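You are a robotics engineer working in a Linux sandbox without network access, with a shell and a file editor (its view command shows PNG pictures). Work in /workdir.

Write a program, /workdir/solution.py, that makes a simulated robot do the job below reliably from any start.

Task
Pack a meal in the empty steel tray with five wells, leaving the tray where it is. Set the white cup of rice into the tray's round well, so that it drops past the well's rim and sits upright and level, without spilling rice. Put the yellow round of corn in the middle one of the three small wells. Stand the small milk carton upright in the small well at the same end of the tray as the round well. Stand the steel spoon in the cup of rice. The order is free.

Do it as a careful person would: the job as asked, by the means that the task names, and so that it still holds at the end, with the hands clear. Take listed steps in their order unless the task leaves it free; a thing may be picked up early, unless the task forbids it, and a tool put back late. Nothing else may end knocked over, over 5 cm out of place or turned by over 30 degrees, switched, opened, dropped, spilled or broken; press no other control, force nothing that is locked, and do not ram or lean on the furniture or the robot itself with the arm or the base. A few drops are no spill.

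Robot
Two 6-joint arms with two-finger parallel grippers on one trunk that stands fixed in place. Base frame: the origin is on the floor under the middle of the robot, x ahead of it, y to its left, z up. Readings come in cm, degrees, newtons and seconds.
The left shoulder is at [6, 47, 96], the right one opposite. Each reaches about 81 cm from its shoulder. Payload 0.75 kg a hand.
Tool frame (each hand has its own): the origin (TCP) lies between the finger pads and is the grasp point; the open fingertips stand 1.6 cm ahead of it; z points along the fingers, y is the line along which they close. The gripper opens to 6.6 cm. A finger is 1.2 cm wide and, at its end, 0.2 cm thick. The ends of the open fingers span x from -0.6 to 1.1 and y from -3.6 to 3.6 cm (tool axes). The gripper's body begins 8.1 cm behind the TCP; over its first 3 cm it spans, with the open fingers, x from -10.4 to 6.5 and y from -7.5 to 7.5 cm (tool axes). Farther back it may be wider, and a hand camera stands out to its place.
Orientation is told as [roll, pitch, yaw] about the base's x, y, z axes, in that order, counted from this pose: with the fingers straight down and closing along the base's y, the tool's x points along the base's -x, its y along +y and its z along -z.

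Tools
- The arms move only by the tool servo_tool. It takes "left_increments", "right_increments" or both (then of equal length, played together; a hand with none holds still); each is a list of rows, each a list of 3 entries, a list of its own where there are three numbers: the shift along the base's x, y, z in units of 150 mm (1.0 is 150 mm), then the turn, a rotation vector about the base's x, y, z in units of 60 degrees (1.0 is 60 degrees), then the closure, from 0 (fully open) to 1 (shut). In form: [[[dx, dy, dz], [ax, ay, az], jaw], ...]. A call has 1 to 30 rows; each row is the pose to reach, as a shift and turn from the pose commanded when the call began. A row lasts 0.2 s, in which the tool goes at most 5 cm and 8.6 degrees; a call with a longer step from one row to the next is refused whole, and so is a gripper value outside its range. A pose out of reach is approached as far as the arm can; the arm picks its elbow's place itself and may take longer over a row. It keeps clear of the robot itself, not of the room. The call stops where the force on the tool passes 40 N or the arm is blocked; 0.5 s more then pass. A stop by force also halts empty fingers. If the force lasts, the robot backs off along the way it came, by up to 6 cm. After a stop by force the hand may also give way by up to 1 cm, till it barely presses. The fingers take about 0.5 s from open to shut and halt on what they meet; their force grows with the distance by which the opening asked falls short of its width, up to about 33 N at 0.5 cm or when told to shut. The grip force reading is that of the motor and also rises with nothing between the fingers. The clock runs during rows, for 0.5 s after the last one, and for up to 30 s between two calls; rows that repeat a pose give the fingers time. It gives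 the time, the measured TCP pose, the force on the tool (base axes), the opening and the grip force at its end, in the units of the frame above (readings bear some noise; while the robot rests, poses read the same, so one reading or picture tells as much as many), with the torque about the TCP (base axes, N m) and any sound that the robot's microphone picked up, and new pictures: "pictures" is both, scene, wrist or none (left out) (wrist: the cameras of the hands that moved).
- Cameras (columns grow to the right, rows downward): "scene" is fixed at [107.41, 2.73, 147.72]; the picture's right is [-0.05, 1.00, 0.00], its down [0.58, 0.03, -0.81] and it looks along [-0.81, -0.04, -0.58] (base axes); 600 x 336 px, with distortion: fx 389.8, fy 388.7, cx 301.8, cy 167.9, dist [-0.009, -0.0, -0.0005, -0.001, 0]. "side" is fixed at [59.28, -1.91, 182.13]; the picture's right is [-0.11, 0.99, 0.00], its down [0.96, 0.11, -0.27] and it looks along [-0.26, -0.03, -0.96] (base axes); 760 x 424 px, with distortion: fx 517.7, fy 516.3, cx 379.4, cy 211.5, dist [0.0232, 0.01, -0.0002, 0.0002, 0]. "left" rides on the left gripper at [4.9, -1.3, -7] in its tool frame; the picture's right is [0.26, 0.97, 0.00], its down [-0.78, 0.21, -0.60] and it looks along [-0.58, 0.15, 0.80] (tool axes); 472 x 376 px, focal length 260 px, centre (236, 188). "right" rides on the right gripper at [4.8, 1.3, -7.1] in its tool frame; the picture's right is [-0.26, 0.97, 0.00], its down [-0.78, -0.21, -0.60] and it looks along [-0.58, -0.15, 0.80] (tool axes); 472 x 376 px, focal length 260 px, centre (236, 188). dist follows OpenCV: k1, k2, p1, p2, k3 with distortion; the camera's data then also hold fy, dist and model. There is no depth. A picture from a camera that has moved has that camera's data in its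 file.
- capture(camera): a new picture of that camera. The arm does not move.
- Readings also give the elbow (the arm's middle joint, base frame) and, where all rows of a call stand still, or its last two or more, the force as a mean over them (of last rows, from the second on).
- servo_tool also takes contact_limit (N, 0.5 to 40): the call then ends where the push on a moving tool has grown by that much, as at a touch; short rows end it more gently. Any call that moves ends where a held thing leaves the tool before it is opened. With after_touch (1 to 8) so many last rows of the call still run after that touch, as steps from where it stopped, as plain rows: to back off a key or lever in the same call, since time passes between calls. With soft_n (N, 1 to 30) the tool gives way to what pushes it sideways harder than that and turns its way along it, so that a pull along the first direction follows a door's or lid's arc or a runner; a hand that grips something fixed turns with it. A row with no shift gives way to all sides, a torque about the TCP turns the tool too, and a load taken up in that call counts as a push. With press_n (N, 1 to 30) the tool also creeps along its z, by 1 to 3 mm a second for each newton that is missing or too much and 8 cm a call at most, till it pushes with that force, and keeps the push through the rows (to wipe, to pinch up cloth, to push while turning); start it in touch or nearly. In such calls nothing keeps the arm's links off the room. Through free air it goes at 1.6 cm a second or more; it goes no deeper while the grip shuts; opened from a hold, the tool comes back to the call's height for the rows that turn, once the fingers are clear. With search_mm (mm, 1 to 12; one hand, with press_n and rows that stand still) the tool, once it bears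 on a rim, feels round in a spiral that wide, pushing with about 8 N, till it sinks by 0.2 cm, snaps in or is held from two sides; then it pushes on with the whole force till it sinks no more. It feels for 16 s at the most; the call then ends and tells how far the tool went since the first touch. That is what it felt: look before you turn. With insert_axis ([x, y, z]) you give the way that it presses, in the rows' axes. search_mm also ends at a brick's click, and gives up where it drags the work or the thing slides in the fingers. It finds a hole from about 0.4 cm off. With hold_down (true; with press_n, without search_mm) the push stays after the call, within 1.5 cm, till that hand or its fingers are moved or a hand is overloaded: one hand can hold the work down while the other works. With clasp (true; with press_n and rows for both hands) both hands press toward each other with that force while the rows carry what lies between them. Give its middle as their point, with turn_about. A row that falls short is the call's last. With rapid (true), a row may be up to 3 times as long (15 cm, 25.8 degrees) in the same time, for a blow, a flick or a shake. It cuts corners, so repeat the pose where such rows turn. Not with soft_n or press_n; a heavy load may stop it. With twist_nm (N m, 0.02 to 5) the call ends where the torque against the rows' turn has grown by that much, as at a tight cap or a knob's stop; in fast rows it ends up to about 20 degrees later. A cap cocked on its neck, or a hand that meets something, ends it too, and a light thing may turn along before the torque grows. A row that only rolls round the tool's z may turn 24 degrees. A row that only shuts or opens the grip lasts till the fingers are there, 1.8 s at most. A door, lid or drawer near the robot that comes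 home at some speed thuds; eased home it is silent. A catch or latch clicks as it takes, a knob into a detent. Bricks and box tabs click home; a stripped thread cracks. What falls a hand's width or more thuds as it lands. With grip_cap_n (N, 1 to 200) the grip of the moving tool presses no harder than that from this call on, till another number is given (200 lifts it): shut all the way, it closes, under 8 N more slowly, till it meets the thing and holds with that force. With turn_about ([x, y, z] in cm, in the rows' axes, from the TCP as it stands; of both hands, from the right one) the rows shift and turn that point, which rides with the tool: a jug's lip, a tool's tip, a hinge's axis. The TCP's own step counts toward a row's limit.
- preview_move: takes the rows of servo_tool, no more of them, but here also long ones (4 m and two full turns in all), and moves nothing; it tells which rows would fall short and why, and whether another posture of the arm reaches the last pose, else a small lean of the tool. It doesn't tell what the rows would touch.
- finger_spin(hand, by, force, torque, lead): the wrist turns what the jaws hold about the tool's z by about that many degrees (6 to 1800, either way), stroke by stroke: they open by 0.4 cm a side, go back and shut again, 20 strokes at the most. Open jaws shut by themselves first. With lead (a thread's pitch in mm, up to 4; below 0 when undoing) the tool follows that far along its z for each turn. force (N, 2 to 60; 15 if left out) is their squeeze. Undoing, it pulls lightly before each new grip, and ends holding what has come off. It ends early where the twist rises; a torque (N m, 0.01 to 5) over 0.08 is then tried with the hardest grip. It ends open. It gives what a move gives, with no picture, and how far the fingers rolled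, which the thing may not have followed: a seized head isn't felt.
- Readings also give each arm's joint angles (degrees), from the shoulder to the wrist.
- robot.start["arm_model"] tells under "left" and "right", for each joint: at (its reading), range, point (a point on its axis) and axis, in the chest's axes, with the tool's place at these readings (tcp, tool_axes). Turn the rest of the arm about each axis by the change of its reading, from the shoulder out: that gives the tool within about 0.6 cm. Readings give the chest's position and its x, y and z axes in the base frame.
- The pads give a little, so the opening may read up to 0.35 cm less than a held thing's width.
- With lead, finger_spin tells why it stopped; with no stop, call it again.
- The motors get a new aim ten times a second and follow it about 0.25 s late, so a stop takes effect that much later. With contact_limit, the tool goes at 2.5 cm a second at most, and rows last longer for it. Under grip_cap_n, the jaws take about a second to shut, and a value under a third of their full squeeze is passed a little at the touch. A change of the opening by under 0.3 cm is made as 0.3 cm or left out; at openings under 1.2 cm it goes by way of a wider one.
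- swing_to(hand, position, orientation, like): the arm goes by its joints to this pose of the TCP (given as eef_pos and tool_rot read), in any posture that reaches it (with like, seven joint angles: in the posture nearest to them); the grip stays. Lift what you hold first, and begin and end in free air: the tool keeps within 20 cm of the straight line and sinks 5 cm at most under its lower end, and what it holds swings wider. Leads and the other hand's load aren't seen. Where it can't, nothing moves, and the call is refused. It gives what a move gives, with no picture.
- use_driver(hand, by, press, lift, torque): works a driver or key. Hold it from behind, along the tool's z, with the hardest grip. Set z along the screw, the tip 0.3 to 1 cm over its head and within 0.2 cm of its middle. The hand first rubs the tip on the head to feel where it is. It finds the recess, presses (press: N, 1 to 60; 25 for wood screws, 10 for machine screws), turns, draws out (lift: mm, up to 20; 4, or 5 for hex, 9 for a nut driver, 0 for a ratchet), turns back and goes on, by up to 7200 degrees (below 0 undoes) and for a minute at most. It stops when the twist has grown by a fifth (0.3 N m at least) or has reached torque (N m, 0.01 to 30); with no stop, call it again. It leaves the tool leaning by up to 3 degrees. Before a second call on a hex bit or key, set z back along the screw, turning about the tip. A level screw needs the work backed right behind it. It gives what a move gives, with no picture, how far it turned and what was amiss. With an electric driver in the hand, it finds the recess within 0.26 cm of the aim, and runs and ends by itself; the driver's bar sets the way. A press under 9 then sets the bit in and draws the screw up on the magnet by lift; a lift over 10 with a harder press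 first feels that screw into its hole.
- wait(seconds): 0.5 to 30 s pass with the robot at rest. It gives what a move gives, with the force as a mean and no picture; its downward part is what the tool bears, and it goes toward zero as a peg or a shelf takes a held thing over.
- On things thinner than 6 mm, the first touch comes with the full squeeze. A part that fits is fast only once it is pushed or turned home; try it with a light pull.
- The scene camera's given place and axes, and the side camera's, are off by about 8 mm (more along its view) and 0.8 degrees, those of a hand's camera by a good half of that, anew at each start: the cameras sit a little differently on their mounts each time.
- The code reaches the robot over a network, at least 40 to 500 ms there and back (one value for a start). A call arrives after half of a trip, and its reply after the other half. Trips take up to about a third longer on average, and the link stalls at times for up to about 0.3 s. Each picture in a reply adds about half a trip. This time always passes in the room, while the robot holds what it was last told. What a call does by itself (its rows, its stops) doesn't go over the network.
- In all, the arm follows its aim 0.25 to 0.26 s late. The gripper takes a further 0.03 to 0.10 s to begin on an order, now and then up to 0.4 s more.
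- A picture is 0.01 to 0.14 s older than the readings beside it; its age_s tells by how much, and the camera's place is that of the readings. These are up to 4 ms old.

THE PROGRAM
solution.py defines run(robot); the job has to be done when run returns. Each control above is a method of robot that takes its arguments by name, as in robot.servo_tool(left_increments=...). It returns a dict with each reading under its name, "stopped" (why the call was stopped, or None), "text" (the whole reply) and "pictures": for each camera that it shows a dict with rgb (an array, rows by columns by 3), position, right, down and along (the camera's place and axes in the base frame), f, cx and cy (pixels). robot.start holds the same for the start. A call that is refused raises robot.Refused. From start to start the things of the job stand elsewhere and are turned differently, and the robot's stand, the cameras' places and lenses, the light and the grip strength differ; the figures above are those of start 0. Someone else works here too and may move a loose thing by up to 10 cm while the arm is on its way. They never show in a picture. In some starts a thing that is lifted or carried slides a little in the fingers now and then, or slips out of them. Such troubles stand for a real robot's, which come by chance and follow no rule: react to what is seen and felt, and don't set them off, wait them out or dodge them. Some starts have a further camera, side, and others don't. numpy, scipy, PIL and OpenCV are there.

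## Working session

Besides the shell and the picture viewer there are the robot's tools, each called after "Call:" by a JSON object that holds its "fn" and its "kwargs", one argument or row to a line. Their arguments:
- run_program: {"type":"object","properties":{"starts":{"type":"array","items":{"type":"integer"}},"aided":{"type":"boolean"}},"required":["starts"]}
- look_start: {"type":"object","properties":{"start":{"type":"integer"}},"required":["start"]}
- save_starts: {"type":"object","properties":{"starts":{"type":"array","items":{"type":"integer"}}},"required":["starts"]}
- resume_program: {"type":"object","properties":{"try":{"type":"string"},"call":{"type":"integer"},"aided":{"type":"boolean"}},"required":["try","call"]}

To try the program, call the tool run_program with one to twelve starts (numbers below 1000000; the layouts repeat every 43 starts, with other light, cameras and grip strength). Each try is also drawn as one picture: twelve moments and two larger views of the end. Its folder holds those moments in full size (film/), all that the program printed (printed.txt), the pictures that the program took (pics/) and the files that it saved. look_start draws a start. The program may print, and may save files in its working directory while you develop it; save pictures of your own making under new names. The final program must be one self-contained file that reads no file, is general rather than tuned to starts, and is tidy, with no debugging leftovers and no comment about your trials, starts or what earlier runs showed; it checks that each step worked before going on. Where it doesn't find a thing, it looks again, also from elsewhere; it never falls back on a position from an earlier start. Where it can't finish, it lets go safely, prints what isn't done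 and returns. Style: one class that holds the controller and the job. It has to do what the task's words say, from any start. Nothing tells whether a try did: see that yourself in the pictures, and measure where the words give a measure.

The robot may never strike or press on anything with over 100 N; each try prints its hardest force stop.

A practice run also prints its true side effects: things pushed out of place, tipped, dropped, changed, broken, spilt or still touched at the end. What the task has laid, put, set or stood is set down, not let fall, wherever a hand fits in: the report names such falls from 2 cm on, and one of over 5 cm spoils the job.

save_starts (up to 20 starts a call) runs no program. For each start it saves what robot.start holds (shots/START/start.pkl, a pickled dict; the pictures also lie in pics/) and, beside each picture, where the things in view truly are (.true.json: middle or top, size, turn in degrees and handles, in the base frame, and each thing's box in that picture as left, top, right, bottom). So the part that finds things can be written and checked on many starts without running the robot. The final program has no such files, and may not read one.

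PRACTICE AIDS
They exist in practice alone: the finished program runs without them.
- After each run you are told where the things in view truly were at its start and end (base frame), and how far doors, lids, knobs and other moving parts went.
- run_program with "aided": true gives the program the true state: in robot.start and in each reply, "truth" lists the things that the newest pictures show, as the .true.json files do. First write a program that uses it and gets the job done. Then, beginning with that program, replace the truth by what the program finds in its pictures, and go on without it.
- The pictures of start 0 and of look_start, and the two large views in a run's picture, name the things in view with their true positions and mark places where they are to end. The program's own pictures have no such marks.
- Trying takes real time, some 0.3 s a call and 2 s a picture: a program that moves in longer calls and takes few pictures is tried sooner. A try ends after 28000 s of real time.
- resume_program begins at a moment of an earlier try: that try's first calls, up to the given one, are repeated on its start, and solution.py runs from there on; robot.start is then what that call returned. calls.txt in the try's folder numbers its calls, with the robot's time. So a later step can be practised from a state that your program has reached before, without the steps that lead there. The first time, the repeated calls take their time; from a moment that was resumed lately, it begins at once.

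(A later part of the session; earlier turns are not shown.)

Call:
{"fn": "resume_program", "kwargs": {
  "try": "011_start8",
  "call": 136,
  "aided": true
}}

```text
start 8: the program ran to its end; ended at 281 s after 4 calls; force stops 0; side effects: none; picture: runs/012_start8/film.png
truly, at the start (base frame, cm): rice measuring cup middle [36.6, -34.4, 88.5], turned 33.0 degrees; left meal tray round well top [54.5, -16.3, 85.3], turned -61.0 degrees; corn round middle [50.7, 19.8, 86.8], turned -170.0 degrees; left meal tray middle small well top [57.1, -3.4, 85.3], turned -61.0 degrees; small plain milk carton middle [33.6, 8.3, 89.7], turned 37.0 degrees; left meal tray corner well top [48.9, -7.9, 85.3], turned -61.0 degrees; tasting spoon middle [32.9, -10.4, 85.2], turned 91.0 degrees; cup sealer lever middle [65.2, -45.0, 110.3], turned to -0.0 degrees (shut 0.0, open 63.0); counter cloth middle [39.4, 31.8, 85.1], its own corners [[49.5, 25.9, 85.1], [49.4, 26.1, 85.3], [29.4, 26.4, 85.2], [29.5, 26.1, 85.1]], 52% lying open; steel meal tray middle [59.7, -8.1, 87.3], turned -61.0 degrees; cup sealer switch middle [48.7, -59.5, 89.0], turned to 0.0 degrees (shut 0.0, open 90.0)
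truly, at the end (base frame, cm): rice measuring cup middle [53.8, -16.3, 88.9], turned 36.0 degrees; left meal tray round well top [54.1, -16.2, 85.3], turned -61.0 degrees; corn round middle [57.1, -3.2, 87.1], turned -168.0 degrees; left meal tray middle small well top [56.9, -3.4, 85.3], turned -61.0 degrees; small plain milk carton middle [48.6, -7.8, 90.1], turned 30.0 degrees; left meal tray corner well top [48.7, -7.8, 85.3], turned -61.0 degrees; tasting spoon middle [32.7, -10.6, 85.2], turned 91.0 degrees; steel meal tray middle [59.5, -8.1, 87.3], turned -61.0 degrees; counter cloth middle [39.4, 31.8, 85.1], its own corners [[49.5, 25.9, 85.1], [49.4, 26.1, 85.3], [29.4, 26.4, 85.2], [29.5, 26.1, 85.1]], 52% lying open; label printer start button middle [58.3, 40.0, 93.2], slid to -0.0 (shut 0.0, open 0.5); packing counter third column first drawer middle [48.2, 10.0, 67.1], slid to 0.0 (shut 0.0, open 43.2)
truly, parts that move: cup sealer lever turns from 0 (shut) to 63 (open) degrees: -0 at the start, -0 to -0 on the way, -0 at the end; cup sealer switch turns from 0 (shut) to 90 (open) degrees: 0 at the start, 0 to 0 on the way, 0 at the end; label printer start button slides from 0 (shut) to 5 (open) mm: -0 at the start, -0 to -0 on the way, -0 at the end; packing counter third column first drawer slides from 0 (shut) to 432 (open) mm: 0 at the start, 0 to 0 on the way, 0 at the end; sealing film roll turns from 0 (shut) to 360 (open) degrees: 0 at the start, 0 to 0 on the way, 0 at the end
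start 273.0 [32.95, -15.03, 87.84] [2.3, 1.8, 6.1] 2.8 0.1 [([32.9, -10.4, 85.2], 91.0, 3)] None []
press 275.0 [32.94, -15.03, 87.28] [1.7, 1.0, 6.8] 2.8 0.1 [([32.9, -10.4, 85.2], 91.0, 3)] None []
press 277.0 [32.93, -15.01, 86.81] [2.3, 1.4, 6.0] 2.8 0.1 [([32.9, -10.4, 85.2], 91.0, 3)] None []
shut 279.0 [32.85, -14.95, 86.76] [-2.7, -3.0, 5.5] 0.0 5.2 [([32.9, -10.4, 85.2], 91.0, 3)] None []
lift 281.2 [32.65, -15.15, 91.98] [0.0, -0.8, -9.2] 0.0 5.7 [([32.7, -10.6, 85.2], 91.0, 3)] None []
```

```bash
cd /workdir && cat > solution.py <<'E'
def show(tag,r,h='right'):
    t=[(t['centre'],t['yaw'],t['tilt']) for t in r.get('truth') or [] if t['name']=='tasting spoon']
    print(tag,r['t'],r[h+'_eef_pos'],r[h+'_force'],r[h+'_grip_width'],r[h+'_grasp_force'],t,r['stopped'],[l[:200] for l in r['text'].split('\n') if not any(l.startswith(p) for p in ('t:','left','right','chest'))])
def run(robot):
    show('start',robot.start); j=1-2.8/6.6
    still=lambda n,j:[[[0,0,0],[0,0,0],j]]*n
    for k in range(3): show('press',robot.servo_tool(right_increments=still(15,j),press_n=3,insert_axis=[0,0,-1]))
    show('shut',robot.servo_tool(right_increments=still(3,1),grip_cap_n=25))
    show('lift',robot.servo_tool(right_increments=[[[0,0,k/15],[0,0,0],1] for k in range(1,8)]))
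E
```

```text
(no output)
```

Call:
{"fn": "resume_program", "kwargs": {
  "try": "011_start8",
  "call": 136,
  "aided": true
}}

```text
start 8: the program ran to its end; ended at 289 s after 5 calls; force stops 0; side effects: tea spoon0 is still touched; picture: runs/013_start8/film.png
truly, at the start (base frame, cm): rice measuring cup middle [36.6, -34.4, 88.5], turned 33.0 degrees; left meal tray round well top [54.5, -16.3, 85.3], turned -61.0 degrees; corn round middle [50.7, 19.8, 86.8], turned -170.0 degrees; left meal tray middle small well top [57.1, -3.4, 85.3], turned -61.0 degrees; small plain milk carton middle [33.6, 8.3, 89.7], turned 37.0 degrees; left meal tray corner well top [48.9, -7.9, 85.3], turned -61.0 degrees; tasting spoon middle [32.9, -10.4, 85.2], turned 91.0 degrees; cup sealer lever middle [65.2, -45.0, 110.3], turned to -0.0 degrees (shut 0.0, open 63.0); counter cloth middle [39.4, 31.8, 85.1], its own corners [[49.5, 25.9, 85.1], [49.4, 26.1, 85.3], [29.4, 26.4, 85.2], [29.5, 26.1, 85.1]], 52% lying open; steel meal tray middle [59.7, -8.1, 87.3], turned -61.0 degrees; cup sealer switch middle [48.7, -59.5, 89.0], turned to 0.0 degrees (shut 0.0, open 90.0)
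truly, at the end (base frame, cm): rice measuring cup middle [53.8, -16.3, 88.9], turned 36.0 degrees; left meal tray round well top [54.1, -16.2, 85.3], turned -61.0 degrees; corn round middle [57.1, -3.2, 87.1], turned -168.0 degrees; left meal tray middle small well top [56.9, -3.4, 85.3], turned -61.0 degrees; small plain milk carton middle [48.6, -7.8, 90.1], turned 30.0 degrees; left meal tray corner well top [48.7, -7.8, 85.3], turned -61.0 degrees; tasting spoon middle [32.4, -10.6, 90.3], turned 91.0 degrees; steel meal tray middle [59.5, -8.1, 87.3], turned -61.0 degrees; counter cloth middle [39.4, 31.8, 85.1], its own corners [[49.5, 25.9, 85.1], [49.4, 26.1, 85.3], [29.4, 26.4, 85.2], [29.5, 26.1, 85.1]], 52% lying open; packing counter third column first drawer middle [48.2, 10.0, 67.1], slid to 0.0 (shut 0.0, open 43.2); label printer start button middle [58.3, 40.0, 93.2], slid to -0.0 (shut 0.0, open 0.5)
truly, parts that move: cup sealer lever turns from 0 (shut) to 63 (open) degrees: -0 at the start, -0 to -0 on the way, -0 at the end; cup sealer switch turns from 0 (shut) to 90 (open) degrees: 0 at the start, 0 to 0 on the way, 0 at the end; packing counter third column first drawer slides from 0 (shut) to 432 (open) mm: 0 at the start, 0 to 0 on the way, 0 at the end; label printer start button slides from 0 (shut) to 5 (open) mm: -0 at the start, -0 to -0 on the way, -0 at the end
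start 273.0 [32.95, -15.03, 87.84] [2.3, 1.8, 6.1] 2.8 0.1 [([32.9, -10.4, 85.2], 91.0, 3)] None []
press 276.8 [33.01, -15.0, 86.27] [0.2, -1.4, 10.4] 2.83 1.3 [([32.9, -10.4, 85.2], 91.0, 3)] None []
press 280.6 [32.99, -15.0, 86.27] [0.6, -1.2, 9.2] 2.8 0.6 [([32.9, -10.4, 85.2], 91.0, 3)] None []
press 284.4 [32.99, -15.0, 86.27] [0.9, -1.7, 9.2] 2.8 0.4 [([32.9, -10.4, 85.2], 91.0, 3)] None []
shut 286.4 [32.8, -14.92, 86.27] [-0.5, -2.0, 10.0] 1.01 25.1 [([32.8, -10.4, 85.3], 90.0, 2)] None []
lift 288.6 [32.55, -15.18, 91.31] [0.8, -0.5, -9.7] 1.01 25.0 [([32.4, -10.6, 90.3], 91.0, 2)] None []
```

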